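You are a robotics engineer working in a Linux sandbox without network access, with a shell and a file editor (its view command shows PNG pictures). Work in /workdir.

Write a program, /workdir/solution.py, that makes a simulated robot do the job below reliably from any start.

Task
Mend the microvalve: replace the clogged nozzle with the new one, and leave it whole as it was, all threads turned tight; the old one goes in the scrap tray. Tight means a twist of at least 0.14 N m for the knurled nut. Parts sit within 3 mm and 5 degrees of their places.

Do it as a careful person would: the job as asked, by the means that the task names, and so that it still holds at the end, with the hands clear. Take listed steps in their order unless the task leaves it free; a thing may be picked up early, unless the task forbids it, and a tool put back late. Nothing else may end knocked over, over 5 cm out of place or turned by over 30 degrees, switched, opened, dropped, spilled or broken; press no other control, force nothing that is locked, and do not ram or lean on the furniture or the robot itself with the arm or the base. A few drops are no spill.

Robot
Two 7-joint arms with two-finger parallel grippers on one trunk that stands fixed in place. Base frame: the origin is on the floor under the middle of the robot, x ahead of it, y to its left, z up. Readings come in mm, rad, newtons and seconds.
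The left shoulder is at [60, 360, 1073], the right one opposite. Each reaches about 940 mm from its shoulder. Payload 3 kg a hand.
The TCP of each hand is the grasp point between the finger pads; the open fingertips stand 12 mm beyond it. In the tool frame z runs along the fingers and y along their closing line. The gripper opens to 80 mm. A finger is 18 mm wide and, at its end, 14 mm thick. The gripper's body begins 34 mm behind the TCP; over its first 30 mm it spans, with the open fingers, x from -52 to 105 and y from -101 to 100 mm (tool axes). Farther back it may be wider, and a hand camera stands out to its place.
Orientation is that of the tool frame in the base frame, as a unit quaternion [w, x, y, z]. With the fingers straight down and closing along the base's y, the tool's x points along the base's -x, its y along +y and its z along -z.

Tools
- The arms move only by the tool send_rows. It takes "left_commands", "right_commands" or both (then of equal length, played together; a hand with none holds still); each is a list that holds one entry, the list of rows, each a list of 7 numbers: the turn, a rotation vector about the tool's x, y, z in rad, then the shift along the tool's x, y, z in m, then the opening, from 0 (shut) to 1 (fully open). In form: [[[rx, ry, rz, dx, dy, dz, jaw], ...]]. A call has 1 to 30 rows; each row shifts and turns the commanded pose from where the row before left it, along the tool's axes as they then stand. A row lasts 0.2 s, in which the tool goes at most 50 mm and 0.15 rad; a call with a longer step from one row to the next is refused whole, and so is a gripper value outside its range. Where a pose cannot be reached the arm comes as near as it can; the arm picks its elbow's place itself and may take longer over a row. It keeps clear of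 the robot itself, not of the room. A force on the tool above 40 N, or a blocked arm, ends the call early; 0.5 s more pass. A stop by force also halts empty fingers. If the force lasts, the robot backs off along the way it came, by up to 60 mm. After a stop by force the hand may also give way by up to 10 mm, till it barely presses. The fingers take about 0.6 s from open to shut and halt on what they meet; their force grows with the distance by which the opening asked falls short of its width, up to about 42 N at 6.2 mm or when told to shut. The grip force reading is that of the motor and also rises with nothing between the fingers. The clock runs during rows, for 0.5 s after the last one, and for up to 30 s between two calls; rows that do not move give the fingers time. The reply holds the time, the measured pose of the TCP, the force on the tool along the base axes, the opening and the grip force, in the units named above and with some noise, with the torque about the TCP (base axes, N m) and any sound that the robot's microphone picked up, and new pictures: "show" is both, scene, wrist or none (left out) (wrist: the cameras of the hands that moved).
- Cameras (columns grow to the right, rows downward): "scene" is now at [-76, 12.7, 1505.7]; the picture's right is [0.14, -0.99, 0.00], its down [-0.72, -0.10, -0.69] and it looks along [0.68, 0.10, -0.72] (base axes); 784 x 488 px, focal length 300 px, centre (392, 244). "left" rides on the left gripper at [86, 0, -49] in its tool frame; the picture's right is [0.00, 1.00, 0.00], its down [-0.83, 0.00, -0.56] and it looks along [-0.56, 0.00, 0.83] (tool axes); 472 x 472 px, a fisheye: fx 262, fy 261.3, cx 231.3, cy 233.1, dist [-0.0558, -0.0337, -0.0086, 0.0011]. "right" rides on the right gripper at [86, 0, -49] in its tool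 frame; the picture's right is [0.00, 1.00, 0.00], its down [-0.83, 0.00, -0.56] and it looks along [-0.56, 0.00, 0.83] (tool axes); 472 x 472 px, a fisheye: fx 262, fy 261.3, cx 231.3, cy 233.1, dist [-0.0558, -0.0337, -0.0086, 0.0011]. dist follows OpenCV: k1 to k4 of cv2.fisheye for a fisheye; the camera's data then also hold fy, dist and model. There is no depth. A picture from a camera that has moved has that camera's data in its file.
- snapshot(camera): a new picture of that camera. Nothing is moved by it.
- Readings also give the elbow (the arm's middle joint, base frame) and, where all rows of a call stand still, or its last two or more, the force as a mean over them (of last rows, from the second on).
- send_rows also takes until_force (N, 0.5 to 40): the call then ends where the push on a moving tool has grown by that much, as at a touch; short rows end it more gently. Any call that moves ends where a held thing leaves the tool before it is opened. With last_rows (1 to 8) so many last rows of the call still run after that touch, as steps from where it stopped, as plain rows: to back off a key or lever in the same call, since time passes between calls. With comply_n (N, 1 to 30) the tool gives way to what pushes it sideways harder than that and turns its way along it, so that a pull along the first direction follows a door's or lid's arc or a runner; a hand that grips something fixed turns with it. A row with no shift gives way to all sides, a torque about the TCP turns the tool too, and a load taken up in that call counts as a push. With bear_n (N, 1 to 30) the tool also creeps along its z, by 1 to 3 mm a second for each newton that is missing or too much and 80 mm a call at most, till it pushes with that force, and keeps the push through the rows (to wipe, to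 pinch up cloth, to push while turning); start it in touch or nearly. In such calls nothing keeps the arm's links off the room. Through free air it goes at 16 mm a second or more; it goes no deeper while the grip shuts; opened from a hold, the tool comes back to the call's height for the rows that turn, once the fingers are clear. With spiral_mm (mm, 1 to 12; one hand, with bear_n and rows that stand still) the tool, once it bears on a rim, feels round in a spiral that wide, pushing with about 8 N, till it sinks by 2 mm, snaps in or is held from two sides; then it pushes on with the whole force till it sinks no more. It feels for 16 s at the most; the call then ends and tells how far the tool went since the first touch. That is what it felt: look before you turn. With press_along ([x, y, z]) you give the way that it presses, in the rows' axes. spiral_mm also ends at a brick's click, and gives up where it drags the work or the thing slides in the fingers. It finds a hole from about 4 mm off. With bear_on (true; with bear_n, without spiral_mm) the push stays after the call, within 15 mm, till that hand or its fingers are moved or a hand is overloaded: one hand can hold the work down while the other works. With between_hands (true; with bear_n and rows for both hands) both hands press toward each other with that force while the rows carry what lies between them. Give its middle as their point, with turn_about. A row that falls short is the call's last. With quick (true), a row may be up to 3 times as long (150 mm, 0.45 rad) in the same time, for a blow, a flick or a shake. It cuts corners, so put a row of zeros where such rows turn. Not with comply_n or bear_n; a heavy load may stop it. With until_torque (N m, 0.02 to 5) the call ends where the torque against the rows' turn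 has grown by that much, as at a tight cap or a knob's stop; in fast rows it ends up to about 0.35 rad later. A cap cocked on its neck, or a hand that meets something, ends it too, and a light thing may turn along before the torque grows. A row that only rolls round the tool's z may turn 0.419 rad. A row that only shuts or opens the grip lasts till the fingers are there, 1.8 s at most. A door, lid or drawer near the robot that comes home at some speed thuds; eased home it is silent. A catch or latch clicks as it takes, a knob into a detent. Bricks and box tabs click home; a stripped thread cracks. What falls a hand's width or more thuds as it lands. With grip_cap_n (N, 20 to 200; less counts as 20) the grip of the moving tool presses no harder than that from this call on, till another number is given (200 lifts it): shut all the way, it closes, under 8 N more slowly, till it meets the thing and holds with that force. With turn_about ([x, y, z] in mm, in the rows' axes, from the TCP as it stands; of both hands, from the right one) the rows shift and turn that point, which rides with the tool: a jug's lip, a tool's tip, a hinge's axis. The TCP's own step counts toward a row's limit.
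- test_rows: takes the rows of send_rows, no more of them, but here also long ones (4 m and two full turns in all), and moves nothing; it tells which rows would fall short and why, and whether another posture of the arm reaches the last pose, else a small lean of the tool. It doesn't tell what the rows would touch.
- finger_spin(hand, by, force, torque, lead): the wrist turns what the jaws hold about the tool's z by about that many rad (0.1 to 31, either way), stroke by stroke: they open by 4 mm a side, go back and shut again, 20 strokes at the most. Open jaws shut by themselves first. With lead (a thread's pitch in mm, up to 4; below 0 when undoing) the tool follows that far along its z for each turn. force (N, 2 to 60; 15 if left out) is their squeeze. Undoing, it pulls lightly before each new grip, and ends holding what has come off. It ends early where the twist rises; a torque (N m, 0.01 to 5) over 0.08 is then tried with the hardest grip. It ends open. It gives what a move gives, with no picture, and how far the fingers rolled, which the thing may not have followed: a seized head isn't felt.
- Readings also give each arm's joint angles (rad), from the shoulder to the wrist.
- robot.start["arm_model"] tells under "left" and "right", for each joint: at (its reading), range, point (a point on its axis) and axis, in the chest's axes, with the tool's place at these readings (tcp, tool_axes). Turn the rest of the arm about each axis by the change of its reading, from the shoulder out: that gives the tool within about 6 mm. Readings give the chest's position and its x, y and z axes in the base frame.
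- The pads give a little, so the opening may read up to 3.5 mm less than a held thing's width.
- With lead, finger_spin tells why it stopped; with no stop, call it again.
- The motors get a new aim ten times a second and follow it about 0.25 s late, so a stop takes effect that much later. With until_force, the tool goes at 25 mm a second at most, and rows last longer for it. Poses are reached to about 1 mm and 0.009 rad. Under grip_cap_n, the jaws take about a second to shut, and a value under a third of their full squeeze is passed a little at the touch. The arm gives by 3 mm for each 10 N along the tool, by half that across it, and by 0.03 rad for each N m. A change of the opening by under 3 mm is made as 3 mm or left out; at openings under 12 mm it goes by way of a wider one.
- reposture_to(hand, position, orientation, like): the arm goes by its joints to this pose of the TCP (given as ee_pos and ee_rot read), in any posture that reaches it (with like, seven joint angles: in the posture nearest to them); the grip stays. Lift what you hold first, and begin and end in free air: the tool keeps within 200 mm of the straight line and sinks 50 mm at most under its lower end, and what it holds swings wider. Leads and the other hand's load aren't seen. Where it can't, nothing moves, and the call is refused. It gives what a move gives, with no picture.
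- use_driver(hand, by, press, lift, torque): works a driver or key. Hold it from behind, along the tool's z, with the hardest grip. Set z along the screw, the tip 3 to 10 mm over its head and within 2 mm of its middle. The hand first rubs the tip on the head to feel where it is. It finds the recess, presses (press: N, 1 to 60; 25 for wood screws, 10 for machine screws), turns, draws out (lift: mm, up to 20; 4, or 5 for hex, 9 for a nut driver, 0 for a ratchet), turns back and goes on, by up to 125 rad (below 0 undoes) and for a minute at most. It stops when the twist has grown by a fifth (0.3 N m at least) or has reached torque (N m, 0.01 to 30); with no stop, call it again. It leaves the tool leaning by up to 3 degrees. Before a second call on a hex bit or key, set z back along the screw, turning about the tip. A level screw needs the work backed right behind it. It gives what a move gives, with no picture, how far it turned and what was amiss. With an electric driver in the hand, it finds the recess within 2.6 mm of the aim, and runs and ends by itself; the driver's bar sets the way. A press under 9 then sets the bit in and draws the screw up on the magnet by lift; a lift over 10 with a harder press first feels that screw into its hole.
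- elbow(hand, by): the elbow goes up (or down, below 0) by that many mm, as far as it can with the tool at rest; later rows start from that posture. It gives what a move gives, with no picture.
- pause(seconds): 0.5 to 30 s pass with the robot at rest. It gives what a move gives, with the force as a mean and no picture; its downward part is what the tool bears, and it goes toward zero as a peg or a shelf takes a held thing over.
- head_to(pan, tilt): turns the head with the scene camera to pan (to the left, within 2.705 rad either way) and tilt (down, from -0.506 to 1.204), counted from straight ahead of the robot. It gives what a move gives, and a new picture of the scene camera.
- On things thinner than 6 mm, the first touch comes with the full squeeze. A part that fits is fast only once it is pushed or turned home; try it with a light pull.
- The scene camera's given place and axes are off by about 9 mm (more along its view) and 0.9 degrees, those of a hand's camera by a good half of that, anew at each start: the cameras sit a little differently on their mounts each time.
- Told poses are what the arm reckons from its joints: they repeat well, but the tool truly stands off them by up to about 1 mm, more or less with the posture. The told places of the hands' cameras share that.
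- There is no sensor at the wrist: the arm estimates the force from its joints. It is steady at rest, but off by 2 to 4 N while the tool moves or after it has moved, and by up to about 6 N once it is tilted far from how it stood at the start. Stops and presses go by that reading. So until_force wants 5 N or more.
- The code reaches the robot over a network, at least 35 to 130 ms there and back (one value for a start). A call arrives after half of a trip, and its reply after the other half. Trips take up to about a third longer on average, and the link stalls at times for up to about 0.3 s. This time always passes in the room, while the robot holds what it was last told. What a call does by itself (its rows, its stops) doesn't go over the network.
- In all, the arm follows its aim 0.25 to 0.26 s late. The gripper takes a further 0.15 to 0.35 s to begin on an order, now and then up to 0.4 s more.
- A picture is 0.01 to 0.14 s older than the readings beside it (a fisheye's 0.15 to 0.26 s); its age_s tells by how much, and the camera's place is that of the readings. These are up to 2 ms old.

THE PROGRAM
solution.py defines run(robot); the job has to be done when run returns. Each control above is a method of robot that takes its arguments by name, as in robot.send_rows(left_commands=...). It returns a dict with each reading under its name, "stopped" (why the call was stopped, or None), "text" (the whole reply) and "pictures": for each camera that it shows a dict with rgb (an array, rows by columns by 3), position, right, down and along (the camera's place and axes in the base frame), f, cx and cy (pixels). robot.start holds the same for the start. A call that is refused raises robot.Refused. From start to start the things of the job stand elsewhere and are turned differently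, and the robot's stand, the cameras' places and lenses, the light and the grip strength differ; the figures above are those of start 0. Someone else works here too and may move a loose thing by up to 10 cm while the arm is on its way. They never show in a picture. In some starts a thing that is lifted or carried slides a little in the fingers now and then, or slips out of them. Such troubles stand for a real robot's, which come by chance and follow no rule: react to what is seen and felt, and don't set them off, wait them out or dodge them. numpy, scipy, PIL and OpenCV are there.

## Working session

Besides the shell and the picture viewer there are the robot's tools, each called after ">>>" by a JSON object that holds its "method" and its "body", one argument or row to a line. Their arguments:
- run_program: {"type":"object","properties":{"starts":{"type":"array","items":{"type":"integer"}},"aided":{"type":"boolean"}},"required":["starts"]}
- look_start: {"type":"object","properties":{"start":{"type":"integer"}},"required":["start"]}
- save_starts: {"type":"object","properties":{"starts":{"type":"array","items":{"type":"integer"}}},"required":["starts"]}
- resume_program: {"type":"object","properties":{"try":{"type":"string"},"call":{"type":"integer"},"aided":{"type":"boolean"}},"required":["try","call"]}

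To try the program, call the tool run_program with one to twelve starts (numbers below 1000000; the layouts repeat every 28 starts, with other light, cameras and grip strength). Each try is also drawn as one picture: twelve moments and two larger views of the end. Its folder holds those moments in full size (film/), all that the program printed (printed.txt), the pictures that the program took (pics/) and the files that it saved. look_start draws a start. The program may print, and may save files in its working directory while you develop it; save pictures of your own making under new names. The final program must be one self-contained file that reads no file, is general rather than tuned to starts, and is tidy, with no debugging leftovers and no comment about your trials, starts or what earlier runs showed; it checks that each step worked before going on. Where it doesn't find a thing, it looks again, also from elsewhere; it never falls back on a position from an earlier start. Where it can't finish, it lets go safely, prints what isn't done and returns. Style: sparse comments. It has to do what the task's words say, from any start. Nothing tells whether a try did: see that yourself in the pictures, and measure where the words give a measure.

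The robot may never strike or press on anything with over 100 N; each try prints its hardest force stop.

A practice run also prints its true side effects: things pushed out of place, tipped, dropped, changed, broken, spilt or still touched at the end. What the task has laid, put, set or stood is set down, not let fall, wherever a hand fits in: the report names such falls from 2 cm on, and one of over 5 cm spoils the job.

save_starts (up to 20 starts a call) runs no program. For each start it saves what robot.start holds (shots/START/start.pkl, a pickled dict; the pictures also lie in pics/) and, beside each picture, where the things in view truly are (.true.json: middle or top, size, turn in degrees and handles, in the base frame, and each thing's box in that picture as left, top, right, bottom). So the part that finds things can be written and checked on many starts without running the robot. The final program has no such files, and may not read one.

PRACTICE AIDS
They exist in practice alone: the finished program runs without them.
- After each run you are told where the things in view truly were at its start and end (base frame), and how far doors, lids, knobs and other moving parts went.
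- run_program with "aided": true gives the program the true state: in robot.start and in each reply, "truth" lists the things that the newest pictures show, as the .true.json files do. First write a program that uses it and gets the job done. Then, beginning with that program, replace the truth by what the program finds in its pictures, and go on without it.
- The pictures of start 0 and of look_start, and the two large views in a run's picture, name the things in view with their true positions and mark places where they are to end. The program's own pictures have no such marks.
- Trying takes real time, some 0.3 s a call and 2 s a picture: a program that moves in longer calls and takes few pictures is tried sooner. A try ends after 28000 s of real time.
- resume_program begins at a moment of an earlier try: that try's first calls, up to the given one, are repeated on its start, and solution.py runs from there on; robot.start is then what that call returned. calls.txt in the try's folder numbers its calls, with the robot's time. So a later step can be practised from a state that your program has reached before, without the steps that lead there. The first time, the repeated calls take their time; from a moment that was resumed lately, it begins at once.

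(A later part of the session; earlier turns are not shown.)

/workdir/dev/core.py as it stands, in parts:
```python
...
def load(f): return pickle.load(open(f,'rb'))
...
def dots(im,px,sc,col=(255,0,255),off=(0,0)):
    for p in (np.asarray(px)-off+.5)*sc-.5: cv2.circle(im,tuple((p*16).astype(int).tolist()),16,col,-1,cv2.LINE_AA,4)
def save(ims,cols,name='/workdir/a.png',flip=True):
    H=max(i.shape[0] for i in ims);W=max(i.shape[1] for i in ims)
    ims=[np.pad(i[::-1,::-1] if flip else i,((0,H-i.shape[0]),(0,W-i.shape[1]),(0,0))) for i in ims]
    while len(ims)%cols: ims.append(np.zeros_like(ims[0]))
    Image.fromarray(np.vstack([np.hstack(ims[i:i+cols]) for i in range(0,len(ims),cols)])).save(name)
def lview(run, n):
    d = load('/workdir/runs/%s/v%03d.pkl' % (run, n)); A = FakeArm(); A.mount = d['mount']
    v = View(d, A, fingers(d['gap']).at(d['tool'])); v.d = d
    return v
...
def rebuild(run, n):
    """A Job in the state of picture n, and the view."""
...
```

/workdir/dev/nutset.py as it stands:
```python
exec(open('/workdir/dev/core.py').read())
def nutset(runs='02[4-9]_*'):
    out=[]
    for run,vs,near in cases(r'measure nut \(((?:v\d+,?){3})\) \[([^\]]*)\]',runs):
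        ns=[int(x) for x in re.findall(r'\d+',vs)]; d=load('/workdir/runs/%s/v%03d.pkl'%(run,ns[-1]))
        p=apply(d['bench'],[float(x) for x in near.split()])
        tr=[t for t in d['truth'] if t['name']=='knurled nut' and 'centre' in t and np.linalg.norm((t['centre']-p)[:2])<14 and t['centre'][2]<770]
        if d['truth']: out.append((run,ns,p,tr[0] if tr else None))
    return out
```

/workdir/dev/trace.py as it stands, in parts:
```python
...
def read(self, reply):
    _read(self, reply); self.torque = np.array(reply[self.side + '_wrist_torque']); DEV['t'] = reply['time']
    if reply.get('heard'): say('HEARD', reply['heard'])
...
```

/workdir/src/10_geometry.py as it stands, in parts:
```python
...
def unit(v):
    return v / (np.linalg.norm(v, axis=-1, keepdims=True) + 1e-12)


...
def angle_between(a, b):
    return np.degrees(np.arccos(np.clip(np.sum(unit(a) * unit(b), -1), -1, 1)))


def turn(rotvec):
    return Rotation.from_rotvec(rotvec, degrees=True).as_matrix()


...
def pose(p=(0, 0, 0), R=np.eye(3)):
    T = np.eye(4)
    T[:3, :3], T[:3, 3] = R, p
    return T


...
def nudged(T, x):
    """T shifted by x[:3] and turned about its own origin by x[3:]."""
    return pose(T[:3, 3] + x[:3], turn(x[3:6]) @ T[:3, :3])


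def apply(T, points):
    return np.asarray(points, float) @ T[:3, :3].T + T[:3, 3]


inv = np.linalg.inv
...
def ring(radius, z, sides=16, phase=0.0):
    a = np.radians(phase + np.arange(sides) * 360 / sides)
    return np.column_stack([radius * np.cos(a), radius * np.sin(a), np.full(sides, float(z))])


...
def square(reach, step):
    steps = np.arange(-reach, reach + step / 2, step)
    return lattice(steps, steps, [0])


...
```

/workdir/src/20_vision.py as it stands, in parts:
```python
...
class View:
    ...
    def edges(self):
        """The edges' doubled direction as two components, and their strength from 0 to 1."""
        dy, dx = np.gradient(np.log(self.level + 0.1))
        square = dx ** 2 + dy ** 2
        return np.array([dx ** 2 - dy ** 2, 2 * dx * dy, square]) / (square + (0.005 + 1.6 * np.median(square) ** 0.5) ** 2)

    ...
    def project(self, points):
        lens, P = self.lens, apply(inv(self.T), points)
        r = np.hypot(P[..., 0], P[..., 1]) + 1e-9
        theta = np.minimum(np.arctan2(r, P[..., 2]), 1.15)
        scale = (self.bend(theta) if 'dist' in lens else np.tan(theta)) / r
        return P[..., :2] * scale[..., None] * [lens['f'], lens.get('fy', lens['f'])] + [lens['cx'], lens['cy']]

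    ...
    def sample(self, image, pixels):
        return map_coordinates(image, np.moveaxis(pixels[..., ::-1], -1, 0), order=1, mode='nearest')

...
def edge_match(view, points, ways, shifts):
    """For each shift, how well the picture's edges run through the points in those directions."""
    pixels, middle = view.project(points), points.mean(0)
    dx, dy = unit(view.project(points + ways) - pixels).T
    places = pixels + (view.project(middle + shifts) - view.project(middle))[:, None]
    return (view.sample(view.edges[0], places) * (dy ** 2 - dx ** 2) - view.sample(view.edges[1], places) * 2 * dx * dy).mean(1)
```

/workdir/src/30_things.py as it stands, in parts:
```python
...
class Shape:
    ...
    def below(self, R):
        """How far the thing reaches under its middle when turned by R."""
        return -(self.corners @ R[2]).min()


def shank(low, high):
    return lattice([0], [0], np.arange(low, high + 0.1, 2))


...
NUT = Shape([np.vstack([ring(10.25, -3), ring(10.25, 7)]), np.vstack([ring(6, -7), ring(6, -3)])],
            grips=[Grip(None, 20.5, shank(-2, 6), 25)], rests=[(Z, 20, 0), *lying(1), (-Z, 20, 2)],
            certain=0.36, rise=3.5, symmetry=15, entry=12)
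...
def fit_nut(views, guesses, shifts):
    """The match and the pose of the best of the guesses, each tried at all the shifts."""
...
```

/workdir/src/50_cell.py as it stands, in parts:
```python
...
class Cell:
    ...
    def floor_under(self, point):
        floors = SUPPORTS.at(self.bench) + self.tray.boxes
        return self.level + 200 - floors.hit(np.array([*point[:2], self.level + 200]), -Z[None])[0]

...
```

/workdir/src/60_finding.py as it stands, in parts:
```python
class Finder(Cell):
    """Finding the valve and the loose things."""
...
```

View /workdir/a.png

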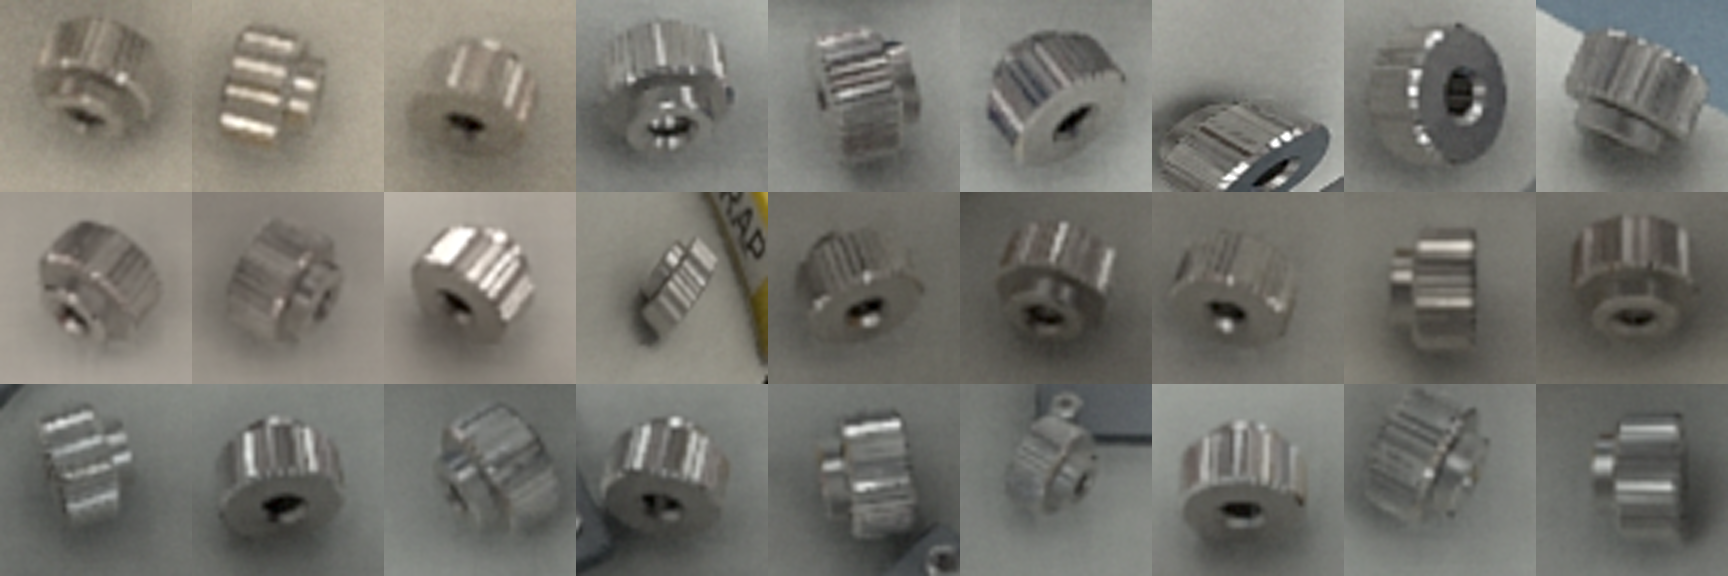

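```bash
cd /workdir && nproc && cat > t.py <<'E'
exec(open('dev/nutset.py').read())
from multiprocessing import Pool
S=pickle.load(open('/tmp/nutset.pkl','rb'))
def parts(T, eye):
    eye = apply(inv(T), eye); side = unit(np.cross(Z, eye))
    G=[np.vstack([ring(r, z, int(3 * r)) for r, z in ((9.9, 6.8), (10, -2.9))]), ring(5.9,-6.9,18), np.vstack([ring(3.4,z,10) for z in (7,-7)]),
       np.vstack([shank(low, high) + s * r * side for r, low, high in ((10.1, -2, 6), (6, -6, -4)) for s in (-1, 1)]),
       np.vstack([ring(10.1,z,18) for z in (-0.5,2,4.5)]), np.vstack([ring(6.7,7,16),ring(8,-3,16)])]
    out=[]
    for k,P in enumerate(G):
        W=np.tile(Z,(len(P),1)) if k in (3,4) else unit(np.cross(Z,P))
        x, y, z = (P + unit(eye - P) * np.arange(1.5, 22, 0.7)[:, None, None]).T
        hid = (((np.hypot(x, y) < 9.7) & (np.abs(z - 2) < 4.7)) | ((np.hypot(x, y) < 5.6) & (np.abs(z + 4) < 2.8))).any(1)
        if k==4: hid|=np.sum(unit(P*[1,1,0])*unit(eye-P),1)<0.15
        out.append((apply(T,P[~hid]),W[~hid]@T[:3,:3].T))
    return out
def nut_edges(T,eye):
    p=parts(T,eye)[:5]; return np.vstack([a for a,b in p]),np.vstack([b for a,b in p])
def nut_at(self, views, near, step):
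    floors = {round(self.floor_under(point), 1) for point in near + ring(7, 0, 4)}
    turns = [np.eye(3), turn(X * 180)] + [turn(Z * a) @ turn(Y * t) for t in (90,50) for a in np.arange(0, 360, 20 * step)]
    guesses = [pose([*near[:2], floor + NUT.below(R)], R) for floor in floors for R in turns]
    return fit_nut(views, guesses, square(10, step))
Finder.nut_at=nut_at
def one(s):
    run,ns,p,tr=s; J,A,v=rebuild(run,ns[-1]); vs=[lview(run,n) for n in ns]
    m,T=J.nut_at(vs,p,0.8); m,T=fit_nut(vs, [nudged(T, [0, 0, 0, 0, 0, a]) for a in range(-8, 9, 4)], square(1, 0.25))
    per=[edge_match(v,*nut_edges(T,v.eye),np.zeros((1,3)))[0] for v in vs]
    F=[]
    for k in range(6):
        num=den=0
        for v in vs:
            P,W=parts(T,v.eye)[k]
            if len(P): num+=len(P)*(edge_match(v,P,W,np.zeros((1,3)))[0] if k<5 else v.sample(v.edges[2],v.project(P)).mean()); den+=len(P)
        F.append(num/max(den,1))
    return m,min(per),F,T
R=Pool(8).map(one,S); pickle.dump(R,open('/tmp/nutres.pkl','wb'))
for s,(m,mn,F,T) in zip(S,R):
    if s[3] and (s[3]['tilt'] not in (0,180) or m<.45): print(s[0][9:],s[1][0],s[3]['tilt'],'%.0f'%angle_between(T[:3,2],Z),'m%.2f min%.2f'%(m,mn),np.round(F,2),'%.1f'%np.linalg.norm(T[:3,3]-s[3]['centre']))
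print('junk')
for s,(m,mn,F,T) in sorted([x for x in zip(S,R) if not x[0][3]],key=lambda x:-x[1][0])[:8]: print(s[0][9:],s[1][0],'%.0f'%angle_between(T[:3,2],Z),'m%.2f min%.2f'%(m,mn),np.round(F,2),apply(inv(load('runs/%s/v%03d.pkl'%(s[0],s[1][0]))['bench']),T[:3,3]).round())
E
time OMP_NUM_THREADS=1 python3 t.py
```

```text
2
113 25 0 0 m0.33 min0.29 [ 0.4   0.    0.56  0.45 -0.02  0.34] 1.3
97 26 90 90 m0.40 min0.30 [0.37 0.41 0.34 0.32 0.49 0.53] 0.8
97 30 0 0 m0.40 min0.31 [0.45 0.   0.7  0.46 0.1  0.37] 1.2
143 11 90 90 m0.38 min0.31 [0.39 0.31 0.25 0.34 0.46 0.49] 0.7
143 67 53 50 m0.40 min0.27 [0.39 0.23 0.48 0.46 0.4  0.63] 1.5
143 96 90 90 m0.41 min0.33 [0.33 0.41 0.17 0.52 0.59 0.63] 1.1
143 154 53 50 m0.39 min0.33 [0.46 0.22 0.12 0.45 0.36 0.67] 0.8
143 193 90 90 m0.46 min0.38 [0.47 0.43 0.19 0.42 0.59 0.67] 0.4
143 232 53 50 m0.37 min0.26 [0.41 0.03 0.3  0.47 0.33 0.64] 1.0
143 302 53 50 m0.39 min0.34 [0.47 0.35 0.25 0.38 0.3  0.7 ] 0.9
143 331 90 90 m0.38 min0.35 [0.37 0.31 0.25 0.34 0.52 0.5 ] 0.8
143 372 53 50 m0.41 min0.31 [0.41 0.39 0.18 0.52 0.42 0.69] 0.9
143 403 90 90 m0.47 min0.36 [0.37 0.55 0.48 0.51 0.54 0.7 ] 0.8
143 442 53 50 m0.44 min0.40 [0.49 0.29 0.46 0.4  0.42 0.71] 0.8
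143 455 90 90 m0.44 min0.38 [0.45 0.47 0.35 0.49 0.41 0.65] 1.0
143 521 53 50 m0.41 min0.32 [0.5  0.33 0.17 0.42 0.35 0.68] 0.8
143 544 90 90 m0.41 min0.36 [0.43 0.26 0.28 0.47 0.47 0.54] 0.5
143 599 53 50 m0.30 min0.21 [ 0.27 -0.04  0.22  0.48  0.37  0.58] 1.0
143 672 53 50 m0.40 min0.38 [0.47 0.31 0.19 0.37 0.41 0.64] 0.8
147 12 180 180 m0.38 min0.35 [ 0.53  0.53  0.38  0.28 -0.03  0.85] 0.9
147 46 180 180 m0.40 min0.39 [0.54 0.56 0.23 0.42 0.   0.84] 0.9
147 54 90 90 m0.44 min0.40 [0.53 0.26 0.09 0.42 0.54 0.79] 2.6
148 9 90 90 m0.41 min0.33 [0.42 0.39 0.21 0.42 0.51 0.66] 0.9
148 35 90 90 m0.41 min0.31 [0.38 0.15 0.4  0.51 0.59 0.72] 0.7
148 39 0 0 m0.43 min0.36 [ 0.53  0.    0.7   0.6  -0.03  0.4 ] 0.3
150 15 0 0 m0.42 min0.31 [0.5  0.   0.78 0.52 0.01 0.51] 0.8
152 13 90 90 m0.34 min0.27 [0.35 0.16 0.12 0.3  0.54 0.63] 1.9
152 99 0 0 m0.34 min0.23 [ 0.43  0.    0.63  0.27 -0.01  0.43] 1.1
152 122 0 0 m0.37 min0.26 [ 0.48  0.    0.48  0.55 -0.02  0.53] 1.8
152 128 90 90 m0.42 min0.35 [0.4  0.28 0.51 0.35 0.54 0.7 ] 1.0
152 132 90 90 m0.35 min0.30 [0.27 0.25 0.12 0.42 0.62 0.77] 5.4
152 208 90 90 m0.39 min0.35 [0.19 0.4  0.48 0.52 0.66 0.72] 1.4
153 8 0 0 m0.39 min0.37 [0.49 0.35 0.7  0.49 0.01 0.42] 1.0
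157 8 0 0 m0.43 min0.28 [0.49 0.61 0.78 0.64 0.06 0.19] 0.4
157 11 180 180 m0.41 min0.40 [ 0.55  0.41  0.43  0.53 -0.01  0.58] 1.1
157 39 180 180 m0.36 min0.30 [ 0.54  0.3   0.65  0.33 -0.1   0.61] 1.0
157 43 180 180 m0.44 min0.32 [ 0.55  0.58  0.68  0.38 -0.02  0.56] 0.6
157 47 0 0 m0.34 min0.32 [ 0.42  0.    0.59  0.44 -0.03  0.32] 0.5
162 14 0 0 m0.41 min0.27 [0.48 0.   0.64 0.61 0.01 0.4 ] 0.4
164 8 90 90 m0.45 min0.44 [0.41 0.26 0.34 0.46 0.69 0.62] 1.1
164 11 90 90 m0.41 min0.39 [0.42 0.35 0.29 0.27 0.58 0.71] 0.1
164 41 180 180 m0.39 min0.34 [ 0.54  0.51  0.55  0.31 -0.1   0.71] 1.3
164 49 90 90 m0.49 min0.46 [0.44 0.41 0.36 0.47 0.7  0.7 ] 0.5
164 53 180 180 m0.44 min0.35 [ 0.66  0.54  0.42  0.48 -0.17  0.7 ] 0.5
164 57 90 90 m0.45 min0.43 [0.38 0.46 0.45 0.4  0.6  0.79] 3.8
164 61 180 180 m0.43 min0.27 [ 0.67  0.54  0.46  0.3  -0.16  0.74] 0.7
164 65 90 90 m0.36 min0.33 [0.26 0.29 0.38 0.35 0.57 0.63] 1.3
164 105 90 90 m0.41 min0.31 [0.42 0.18 0.28 0.33 0.62 0.69] 0.4
164 136 0 0 m0.43 min0.40 [0.51 0.   0.65 0.59 0.06 0.54] 1.1
junk
143 718 90 m0.32 min0.27 [ 0.16  0.89  0.96 -0.07  0.18  0.65] [ 94. -74.  10.]
143 556 50 m0.27 min0.19 [0.33 0.03 0.63 0.16 0.15 0.61] [122.  27.  10.]
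143 56 50 m0.25 min0.13 [ 0.18 -0.05  0.11  0.76  0.21  0.67] [-43.   9.  18.]
164 87 90 m0.24 min0.11 [0.28 0.04 0.33 0.17 0.27 0.54] [61. 26. 18.]
143 680 90 m0.24 min0.17 [ 0.41  0.1   0.3  -0.01  0.12  0.81] [-46.  27.  18.]
143 273 90 m0.23 min0.14 [0.1  0.38 0.43 0.26 0.27 0.68] [-44. -10.  18.]
143 294 90 m0.23 min0.14 [0.13 0.52 0.32 0.2  0.28 0.77] [52. -5. 18.]
152 216 50 m0.22 min0.05 [ 0.27  0.24  0.17  0.33 -0.14  0.7 ] [ 165. -137.   10.]
real	2m12.414s
user	4m19.088s
sys	0m2.959s
```

```bash
cd /workdir && cat > t2.py <<'E'
src=open('t.py').read(); exec(src[:src.index('def one(s)')])
R=pickle.load(open('/tmp/nutres.pkl','rb'))
def feats(T,vs):
    F=[]
    for k in range(6):
        num=den=0
        for v in vs:
            P,W=parts(T,v.eye)[k]
            if len(P): num+=len(P)*(edge_match(v,P,W,np.zeros((1,3)))[0] if k<5 else v.sample(v.edges[2],v.project(P)).mean()); den+=len(P)
        F.append(num/max(den,1))
    d=[]
    for v in vs:
        c=unit(apply(inv(T),v.eye))[2]
        if abs(c)>0.3:
            z=np.sign(c)*7; d.append(np.median(v.sample(v.level,v.project(apply(T,ring(1.5,z,8)))))/np.median(v.sample(v.level,v.project(apply(T,ring(4.8,z,12))))))
    return np.round(F+[np.mean(d) if d else 1],2)
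ims=[]
for s,(m,mn,F,T) in zip(S,R):
    if s[3] and s[3]['tilt']==90:
        run,ns,p,tr=s; vs=[lview(run,n) for n in ns]
        T2=T@pose(Z*4,turn(X*180)); m2,T2=fit_nut(vs,[nudged(T2,[0,0,0,0,0,a]) for a in range(-12,13,4)],square(2,.5))
        e,e2=(np.linalg.norm(t[:3,3]-tr['centre']) for t in (T,T2))
        if e>e2: T,T2,m,m2,e,e2=T2,T,m2,m,e2,e
        print(run[9:],ns[0],'%.2f %.2f e%.1f %.1f'%(m,m2,e,e2),feats(T,vs),feats(T2,vs))
        if m2>m-0.01:
            for v in vs:
                c=np.clip(v.project(np.array(tr['centre'])).astype(int),32,439); im=big(v,4,(c[0]-32,c[1]-32,c[0]+32,c[1]+32)); ims.append(im.copy())
                dots(im,v.project(nut_edges(T,v.eye)[0]),4,off=c-32); ims.append(im)
save(ims[:24],6)
E
python3 t2.py
```

```text
97 26 0.40 0.33 e0.8 4.7 [0.37 0.41 0.34 0.32 0.49 0.53 0.46] [0.35 0.17 0.08 0.29 0.51 0.62 1.14]
143 11 0.38 0.31 e0.7 3.7 [0.39 0.31 0.25 0.34 0.46 0.49 0.38] [ 0.36  0.15 -0.02  0.23  0.5   0.57  1.14]
143 96 0.41 0.32 e1.1 3.4 [0.33 0.41 0.17 0.52 0.59 0.63 0.53] [0.28 0.12 0.09 0.45 0.52 0.78 1.23]
143 193 0.46 0.40 e0.4 3.7 [0.47 0.43 0.19 0.42 0.59 0.67 0.48] [0.45 0.1  0.25 0.3  0.56 0.81 1.37]
143 331 0.38 0.31 e0.8 3.2 [0.37 0.31 0.25 0.34 0.52 0.5  0.4 ] [0.3  0.21 0.01 0.31 0.52 0.72 1.02]
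143 403 0.47 0.39 e0.8 3.4 [0.37 0.55 0.48 0.51 0.54 0.7  0.47] [0.4  0.15 0.25 0.37 0.54 0.82 1.17]
143 455 0.44 0.36 e1.0 3.2 [0.45 0.47 0.35 0.49 0.41 0.65 0.62] [0.36 0.21 0.27 0.51 0.41 0.78 1.32]
143 544 0.41 0.38 e0.5 3.6 [0.43 0.26 0.28 0.47 0.47 0.54 0.5 ] [0.41 0.14 0.07 0.51 0.51 0.7  1.41]
147 54 0.47 0.44 e1.4 2.6 [0.49 0.49 0.31 0.37 0.54 0.67 0.54] [0.53 0.26 0.09 0.42 0.54 0.79 1.03]
148 9 0.41 0.33 e0.9 3.8 [0.42 0.39 0.21 0.42 0.51 0.66 0.53] [ 0.34 -0.01  0.18  0.3   0.51  0.79  1.04]
148 35 0.41 0.37 e0.7 3.8 [0.38 0.15 0.4  0.51 0.59 0.72 0.58] [0.33 0.15 0.18 0.46 0.57 0.79 1.13]
152 13 0.34 0.33 e1.9 5.0 [0.35 0.16 0.12 0.3  0.54 0.63 0.62] [0.3  0.24 0.24 0.22 0.57 0.63 0.94]
152 128 0.42 0.31 e1.0 4.0 [0.4  0.28 0.51 0.35 0.54 0.7  0.6 ] [ 0.36  0.02 -0.05  0.31  0.54  0.78  1.01]
152 132 0.37 0.35 e2.9 5.4 [0.32 0.2  0.4  0.33 0.59 0.77 1.03] [0.27 0.25 0.12 0.42 0.62 0.77 0.86]
152 208 0.39 0.32 e1.4 4.6 [0.19 0.4  0.48 0.52 0.66 0.72 0.3 ] [0.23 0.18 0.1  0.38 0.63 0.79 0.95]
164 8 0.45 0.37 e1.1 3.9 [0.41 0.26 0.34 0.46 0.69 0.62 0.55] [0.36 0.18 0.07 0.28 0.69 0.69 0.92]
164 11 0.41 0.36 e0.1 4.8 [0.42 0.35 0.29 0.27 0.58 0.71 0.92] [0.36 0.12 0.13 0.3  0.59 0.76 1.08]
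164 49 0.49 0.50 e0.5 4.1 [0.44 0.41 0.36 0.47 0.7  0.7  0.47] [0.37 0.56 0.55 0.45 0.69 0.75 1.21]
164 57 0.45 0.45 e1.1 3.8 [0.45 0.35 0.22 0.48 0.59 0.72 0.58] [0.38 0.46 0.45 0.4  0.6  0.79 1.12]
164 65 0.36 0.31 e1.3 3.4 [0.26 0.29 0.38 0.35 0.57 0.63 0.52] [0.26 0.23 0.25 0.41 0.44 0.74 1.12]
164 105 0.41 0.41 e0.4 4.4 [0.42 0.18 0.28 0.33 0.62 0.69 0.43] [0.38 0.3  0.2  0.39 0.62 0.73 1.36]
```

View /workdir/a.png

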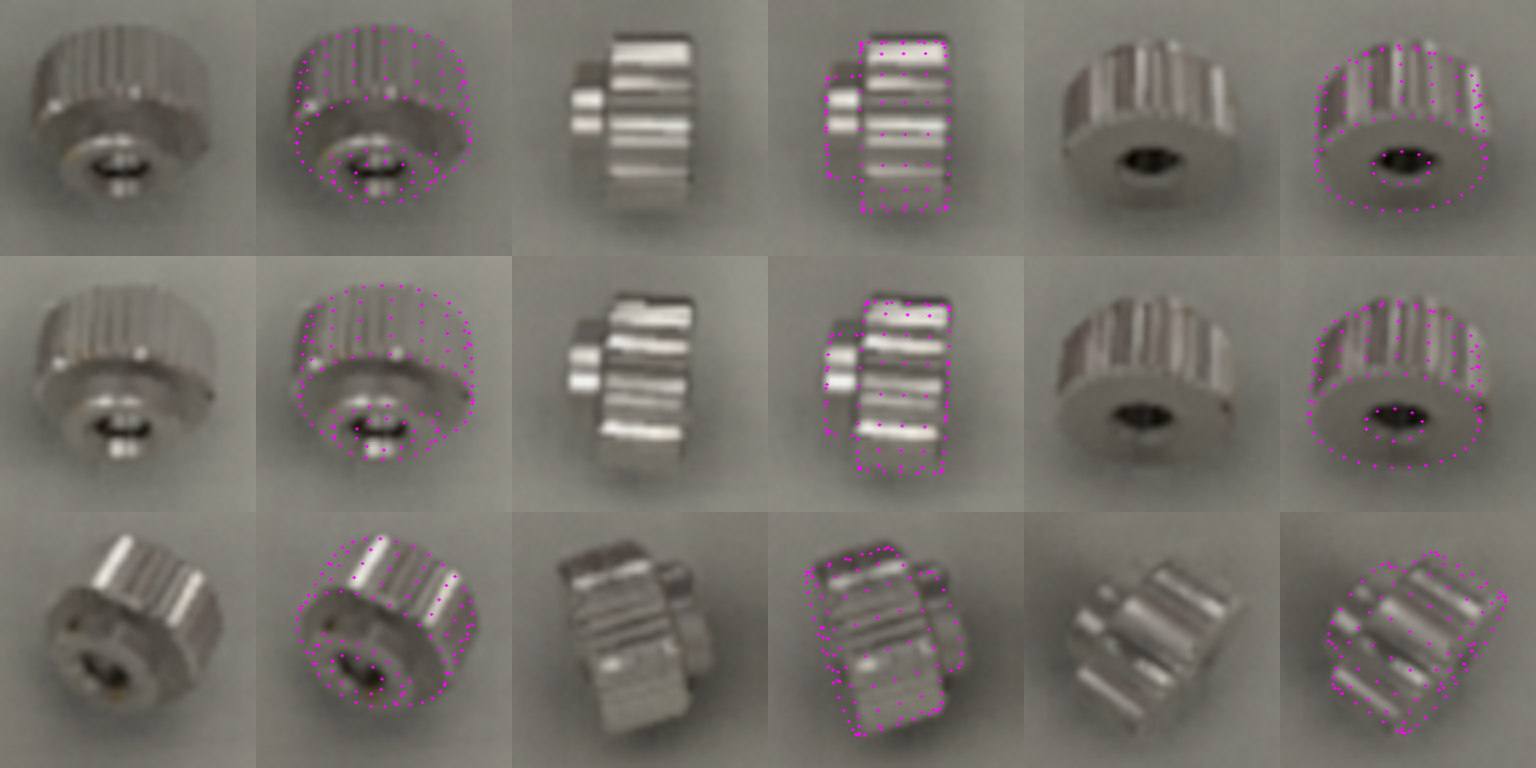

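```bash
cd /workdir && wc -l src/*.py && cat src/10_geometry.py src/20_vision.py
```

```text
  157 src/10_geometry.py
  167 src/20_vision.py
  127 src/30_things.py
  148 src/40_arm.py
  111 src/50_cell.py
  411 src/60_finding.py
  309 src/70_handling.py
  289 src/80_job.py
 1719 total
"""Replaces the clogged nozzle of the microvalve. Lengths are in mm, angles in degrees."""
import itertools
from collections import namedtuple
from functools import cached_property

import cv2
import numpy as np
from scipy.ndimage import map_coordinates
from scipy.optimize import least_squares
from scipy.spatial.transform import Rotation

X, Y, Z = np.eye(3)
FINGERS_DOWN = np.diag([-1.0, 1.0, -1.0])


class Trouble(Exception):
    """A step that cannot be finished."""


# ---------------------------------------------------------------- geometry

def unit(v):
    return v / (np.linalg.norm(v, axis=-1, keepdims=True) + 1e-12)


def wrap(angle, period=360):
    return (angle + period / 2) % period - period / 2


def bearing(v):
    return np.degrees(np.arctan2(v[..., 1], v[..., 0]))


def angle_between(a, b):
    return np.degrees(np.arccos(np.clip(np.sum(unit(a) * unit(b), -1), -1, 1)))


def turn(rotvec):
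    return Rotation.from_rotvec(rotvec, degrees=True).as_matrix()


def swing(a, b):
    """The least rotation that takes direction a to direction b."""
    axis = np.cross(a, b)
    if np.linalg.norm(axis) < 1e-9:
        axis = np.cross(a, X if abs(a[0]) < 0.5 else Y)
    return turn(unit(axis) * angle_between(a, b))


def pose(p=(0, 0, 0), R=np.eye(3)):
    T = np.eye(4)
    T[:3, :3], T[:3, 3] = R, p
    return T


def shifted(T, by):
    T = np.array(T)
    T[..., :3, 3] += by
    return T


def nudged(T, x):
    """T shifted by x[:3] and turned about its own origin by x[3:]."""
    return pose(T[:3, 3] + x[:3], turn(x[3:6]) @ T[:3, :3])


def apply(T, points):
    return np.asarray(points, float) @ T[:3, :3].T + T[:3, 3]


inv = np.linalg.inv


def hand_axes(heading, pitch=0.0):
    """Tool axes with the camera facing heading and the fingers leaning that way by pitch."""
    return turn(Z * heading) @ turn(-Y * pitch) @ FINGERS_DOWN


class Boxes:
    """Oriented boxes, each a pose and three half sizes."""

    def __init__(self, poses, halves):
        self.T, self.half = np.reshape(poses, (-1, 4, 4)), np.reshape(halves, (-1, 3))

    @staticmethod
    def spanning(*spans):
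        spans = np.array(spans, float).reshape(-1, 3, 2)
        return Boxes([pose(c) for c in spans.mean(2)], np.abs(np.diff(spans, axis=2)) / 2)

    def at(self, T):
        return Boxes(T @ self.T, self.half)

    def __add__(self, other):
        return Boxes(np.concatenate([self.T, other.T]), np.concatenate([self.half, other.half]))

    def corners(self):
        signs = np.array(list(itertools.product((-1, 1), repeat=3)))
        return np.vstack([apply(T, signs * half) for T, half in zip(self.T, self.half)])

    def distance(self, points):
        local = np.einsum('nmi,mij->nmj', np.reshape(points, (-1, 1, 3)) - self.T[:, :3, 3], self.T[:, :3, :3])
        return np.linalg.norm(np.maximum(np.abs(local) - self.half, 0), axis=2).min(1, initial=1e3)

    def hit(self, origin, rays, grow=0.0):
        """Distance along each ray to the first box."""
        depth = np.full(len(rays), np.inf)
        for T, half in zip(self.T, self.half + grow):
            start, step = (origin - T[:3, 3]) @ T[:3, :3], rays @ T[:3, :3] + 1e-12
            a, b = (-half - start) / step, (half - start) / step
            near, far = np.minimum(a, b).max(1), np.maximum(a, b).min(1)
            depth = np.where((near < far) & (far > 0), np.minimum(depth, near), depth)
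        return depth

    def clearance(self, poses, others, enough=30.0):
        """Least gap (by separating axes) to the others, with these boxes carried to each of the poses."""
        poses = np.reshape(poses, (-1, 4, 4))
        mine = poses[:, None] @ self.T
        offset = mine[:, :, None, :3, 3] - others.T[:, :3, 3]
        outside = np.abs(np.einsum('nabi,bij->nabj', offset, others.T[:, :3, :3], optimize=True)) - others.half
        n, a, b = np.nonzero(outside.max(3) - np.linalg.norm(self.half, axis=1)[:, None] < enough)
        axes, ha, hb = mine[n, a, :3, :3], self.half[a], others.half[b]
        R = axes.transpose(0, 2, 1) @ others.T[b, :3, :3]
        t, size = np.einsum('ki,kij->kj', offset[n, a, b], axes), np.abs(R)
        gap = np.maximum((np.abs(t) - ha - np.einsum('kij,kj->ki', size, hb)).max(1),
                         (outside[n, a, b] - np.einsum('kij,ki->kj', size, ha)).max(1))
        for i, j in itertools.product(range(3), repeat=2):
            i1, i2, j1, j2 = (i + 1) % 3, (i + 2) % 3, (j + 1) % 3, (j + 2) % 3
            apart = (np.abs(t[:, i2] * R[:, i1, j] - t[:, i1] * R[:, i2, j])
                     - ha[:, i1] * size[:, i2, j] - ha[:, i2] * size[:, i1, j]
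                     - hb[:, j1] * size[:, i, j2] - hb[:, j2] * size[:, i, j1])
            length = np.hypot(R[:, i1, j], R[:, i2, j])
            gap = np.where(length > 0.02, np.maximum(gap, apart / (length + 1e-9)), gap)
        least = np.full(len(poses), enough)
        np.minimum.at(least, n, gap)
        return least


NOTHING = Boxes([], [])


def ring(radius, z, sides=16, phase=0.0):
    a = np.radians(phase + np.arange(sides) * 360 / sides)
    return np.column_stack([radius * np.cos(a), radius * np.sin(a), np.full(sides, float(z))])


def lattice(xs, ys, zs):
    return np.array(list(itertools.product(xs, ys, zs)), float)


def square(reach, step):
    steps = np.arange(-reach, reach + step / 2, step)
    return lattice(steps, steps, [0])


def rounded(half_x, half_y, radius, z):
    corner = ring(radius, z, 12, 15)
    return corner + np.sign(corner) * [half_x - radius, half_y - radius, 0]


# ---------------------------------------------------------------- pictures

class View:
    """A picture, white-balanced on the bench, with its camera's geometry."""

    def __init__(self, picture, arm=None, fingers=NOTHING):
        self.lens, self.arm, self.fingers = picture, arm, fingers
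        self.told = pose(picture['position'], np.column_stack([picture[k] for k in ('right', 'down', 'along')]))
        rgb = picture['rgb'].astype(np.float32)
        level = rgb.mean(2)
        pale = (np.ptp(rgb, axis=2) < 0.35 * level) & (level >= np.median(level[level > 12]))
        self.rgb = rgb / np.median(rgb[pale], axis=0)
        r, g, b = cv2.GaussianBlur(self.rgb, (0, 0), 0.7).transpose(2, 0, 1)
        self.red, self.yellow, self.level = (r - g) / (r + g + 0.1), (g - b) / (g + b + 0.1), (r + g + b) / 3

    @property
    def T(self):
        return self.told @ self.arm.mount if self.arm else self.told

    @property
    def eye(self):
        return self.T[:3, 3]

    @cached_property
    def edges(self):
        """The edges' doubled direction as two components, and their strength from 0 to 1."""
        dy, dx = np.gradient(np.log(self.level + 0.1))
        square = dx ** 2 + dy ** 2
        return np.array([dx ** 2 - dy ** 2, 2 * dx * dy, square]) / (square + (0.005 + 1.6 * np.median(square) ** 0.5) ** 2)

    def bend(self, theta):
        return theta * np.polyval([*self.lens['dist'][::-1], 1], theta ** 2)

    def project(self, points):
        lens, P = self.lens, apply(inv(self.T), points)
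        r = np.hypot(P[..., 0], P[..., 1]) + 1e-9
        theta = np.minimum(np.arctan2(r, P[..., 2]), 1.15)
        scale = (self.bend(theta) if 'dist' in lens else np.tan(theta)) / r
        return P[..., :2] * scale[..., None] * [lens['f'], lens.get('fy', lens['f'])] + [lens['cx'], lens['cy']]

    def own_rays(self, pixels):
        lens = self.lens
        xy = (np.asarray(pixels, float) - [lens['cx'], lens['cy']]) / [lens['f'], lens.get('fy', lens['f'])]
        r = np.linalg.norm(xy, axis=-1, keepdims=True) + 1e-9
        table = np.linspace(0, 1.15, 400)
        theta = np.interp(r, self.bend(table), table) if 'dist' in lens else np.arctan(r)
        return np.concatenate([xy / r * np.sin(theta), np.cos(theta)], axis=-1)

    def rays(self, pixels):
        return self.own_rays(pixels) @ self.T[:3, :3].T

    def on_level(self, pixels, z):
        rays = self.rays(pixels)
        return self.eye + rays * (z - self.eye[2]) / np.minimum(rays[..., 2:], -1e-3)

    def inside(self, pixels):
        pixels = np.asarray(pixels)
        h, w = self.level.shape
        within = np.all((pixels > 3) & (pixels < [w - 4, h - 4]), axis=-1)
        if 'dist' in self.lens:
            within &= np.linalg.norm(pixels - [self.lens['cx'], self.lens['cy']], axis=-1) < 0.9 * self.lens['f']
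        return within

    def sample(self, image, pixels):
        return map_coordinates(image, np.moveaxis(pixels[..., ::-1], -1, 0), order=1, mode='nearest')

    def blobs(self, mask, least=12):
        """Pixel lists of the connected patches of a mask."""
        count, labels, stats, _ = cv2.connectedComponentsWithStats(mask.astype(np.uint8))
        return [np.argwhere(labels == i)[:, ::-1] for i in range(1, count) if stats[i, cv2.CC_STAT_AREA] >= least]

    def outline(self, blob, tint):
        """Sub-pixel points on a blob's rim, where the linear tint falls off sharply."""
        mask = np.zeros(self.level.shape, np.uint8)
        mask[blob[:, 1], blob[:, 0]] = 1
        rim = max(cv2.findContours(mask, cv2.RETR_EXTERNAL, cv2.CHAIN_APPROX_NONE)[0], key=len)[:, 0].astype(float)
        along = unit(np.roll(rim, -3, 0) - np.roll(rim, 3, 0))
        keep = slice(None, None, max(1, len(rim) // 120))
        rim, out = rim[keep], np.column_stack([-along[:, 1], along[:, 0]])[keep]
        steps = np.arange(-3.5, 3.6, 0.5)
        profile = self.sample(self.rgb @ np.array(tint, np.float32), rim[:, None] + out[:, None] * steps[:, None])
        fall = profile[:, :-2] - profile[:, 2:]
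        weight = np.maximum(fall - 0.5 * fall.max(1, keepdims=True), 0) + 1e-9
        rim = rim + out * (weight @ steps[1:-1] / weight.sum(1))[:, None]
        return rim[self.inside(rim) & (fall.max(1) > max(0, 0.4 * np.percentile(fall.max(1), 70)))]


def off_silhouette(pieces, T, camera, rays):
    """Signed distance of camera rays from the silhouette of convex pieces at pose T, in mm at the thing."""
    local = inv(camera) @ T
    reach = np.linalg.norm(local[:3, 3])
    ahead = local[:3, 3] / reach
    side = unit(np.array([ahead[2], 0, -ahead[0]]))
    frame = np.column_stack([side, np.cross(ahead, side), ahead])
    seen = rays @ frame
    seen = reach * seen[:, :2] / np.maximum(seen[:, 2:], 0.05)
    off = np.full(len(rays), np.inf)
    for piece in pieces:
        corners = apply(local, piece) @ frame
        corners = reach * corners[:, :2] / np.maximum(corners[:, 2:], 1)
        hull = corners[cv2.convexHull(corners.astype(np.float32), returnPoints=False)[:, 0]]
        normal = unit((np.roll(hull, -1, 0) - hull)[:, ::-1] * [1, -1])
        off = np.minimum(off, (seen @ normal.T - np.sum(hull * normal, 1)).max(1))
    return off


def softened(residual):
    return np.sign(residual) * np.sqrt(np.log1p(residual ** 2))


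def fit_pose(pieces, guess, rims, freedom, scales=(4.0, 0.8)):
    """Best pose for rims [(view, pixels)] and the share of rim points on its silhouette.

    Each row of freedom is one likely nudge of the guess."""
    freedom = np.array(freedom, float)
    rays = [(view.T, view.own_rays(pixels)) for view, pixels in rims]
    grain = [0.4 + 0.7 * np.linalg.norm(guess[:3, 3] - view.eye) / view.lens['f'] for view, _ in rims]

    def misses(x):
        T = nudged(guess, x @ freedom)
        return [off_silhouette(pieces, T, *seen) / g for seen, g in zip(rays, grain)]

    def residual(x, scale):
        return np.concatenate([x] + [softened(m / scale) * min(1, 5 / np.sqrt(len(m))) for m in misses(x)])

    x = np.zeros(len(freedom))
    for scale in scales:
        x = least_squares(residual, x, args=(scale,), method='lm', xtol=1e-4, ftol=1e-4, max_nfev=150).x
    return nudged(guess, x @ freedom), float(np.mean([np.mean(1 / (1 + m ** 4)) for m in misses(x)]))


def sliding(shift, spin):
    return [[shift, 0, 0, 0, 0, 0], [0, shift, 0, 0, 0, 0], [0, 0, 0, 0, 0, spin]]


def crossing(a, rays_a, b, rays_b):
    """Where rays from eyes a and b pass closest, and by how much they miss."""
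    normal = np.cross(rays_a, rays_b)
    normal = normal / (np.sum(normal ** 2, -1, keepdims=True) + 1e-9)
    p = a + rays_a * np.sum(np.cross(b - a, rays_b) * normal, -1, keepdims=True)
    q = b + rays_b * np.sum(np.cross(b - a, rays_a) * normal, -1, keepdims=True)
    return (p + q) / 2, np.linalg.norm(p - q, axis=-1)


def printed_points(a, b):
    """Places of the features that two views share."""
    sift = cv2.SIFT_create(contrastThreshold=0.02)
    (keys_a, marks_a), (keys_b, marks_b) = (
        sift.detectAndCompute(np.clip(v.level * 170, 0, 255).astype(np.uint8), None) for v in (a, b))
    if min(len(keys_a), len(keys_b)) < 2:
        return np.zeros((0, 3))
    pairs = [(keys_a[m.queryIdx].pt, keys_b[m.trainIdx].pt)
             for m, second in cv2.BFMatcher().knnMatch(marks_a, marks_b, k=2) if m.distance < 0.8 * second.distance]
    pairs = np.reshape(pairs, (-1, 2, 2)) - 0.25
    rays_a, rays_b = a.rays(pairs[:, 0]), b.rays(pairs[:, 1])
    points, miss = crossing(a.eye, rays_a, b.eye, rays_b)
    return points[(miss < 3) & (angle_between(rays_a, rays_b) > 8)]


def edge_match(view, points, ways, shifts):
    """For each shift, how well the picture's edges run through the points in those directions."""
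    pixels, middle = view.project(points), points.mean(0)
    dx, dy = unit(view.project(points + ways) - pixels).T
    places = pixels + (view.project(middle + shifts) - view.project(middle))[:, None]
    return (view.sample(view.edges[0], places) * (dy ** 2 - dx ** 2) - view.sample(view.edges[1], places) * 2 * dx * dy).mean(1)
```

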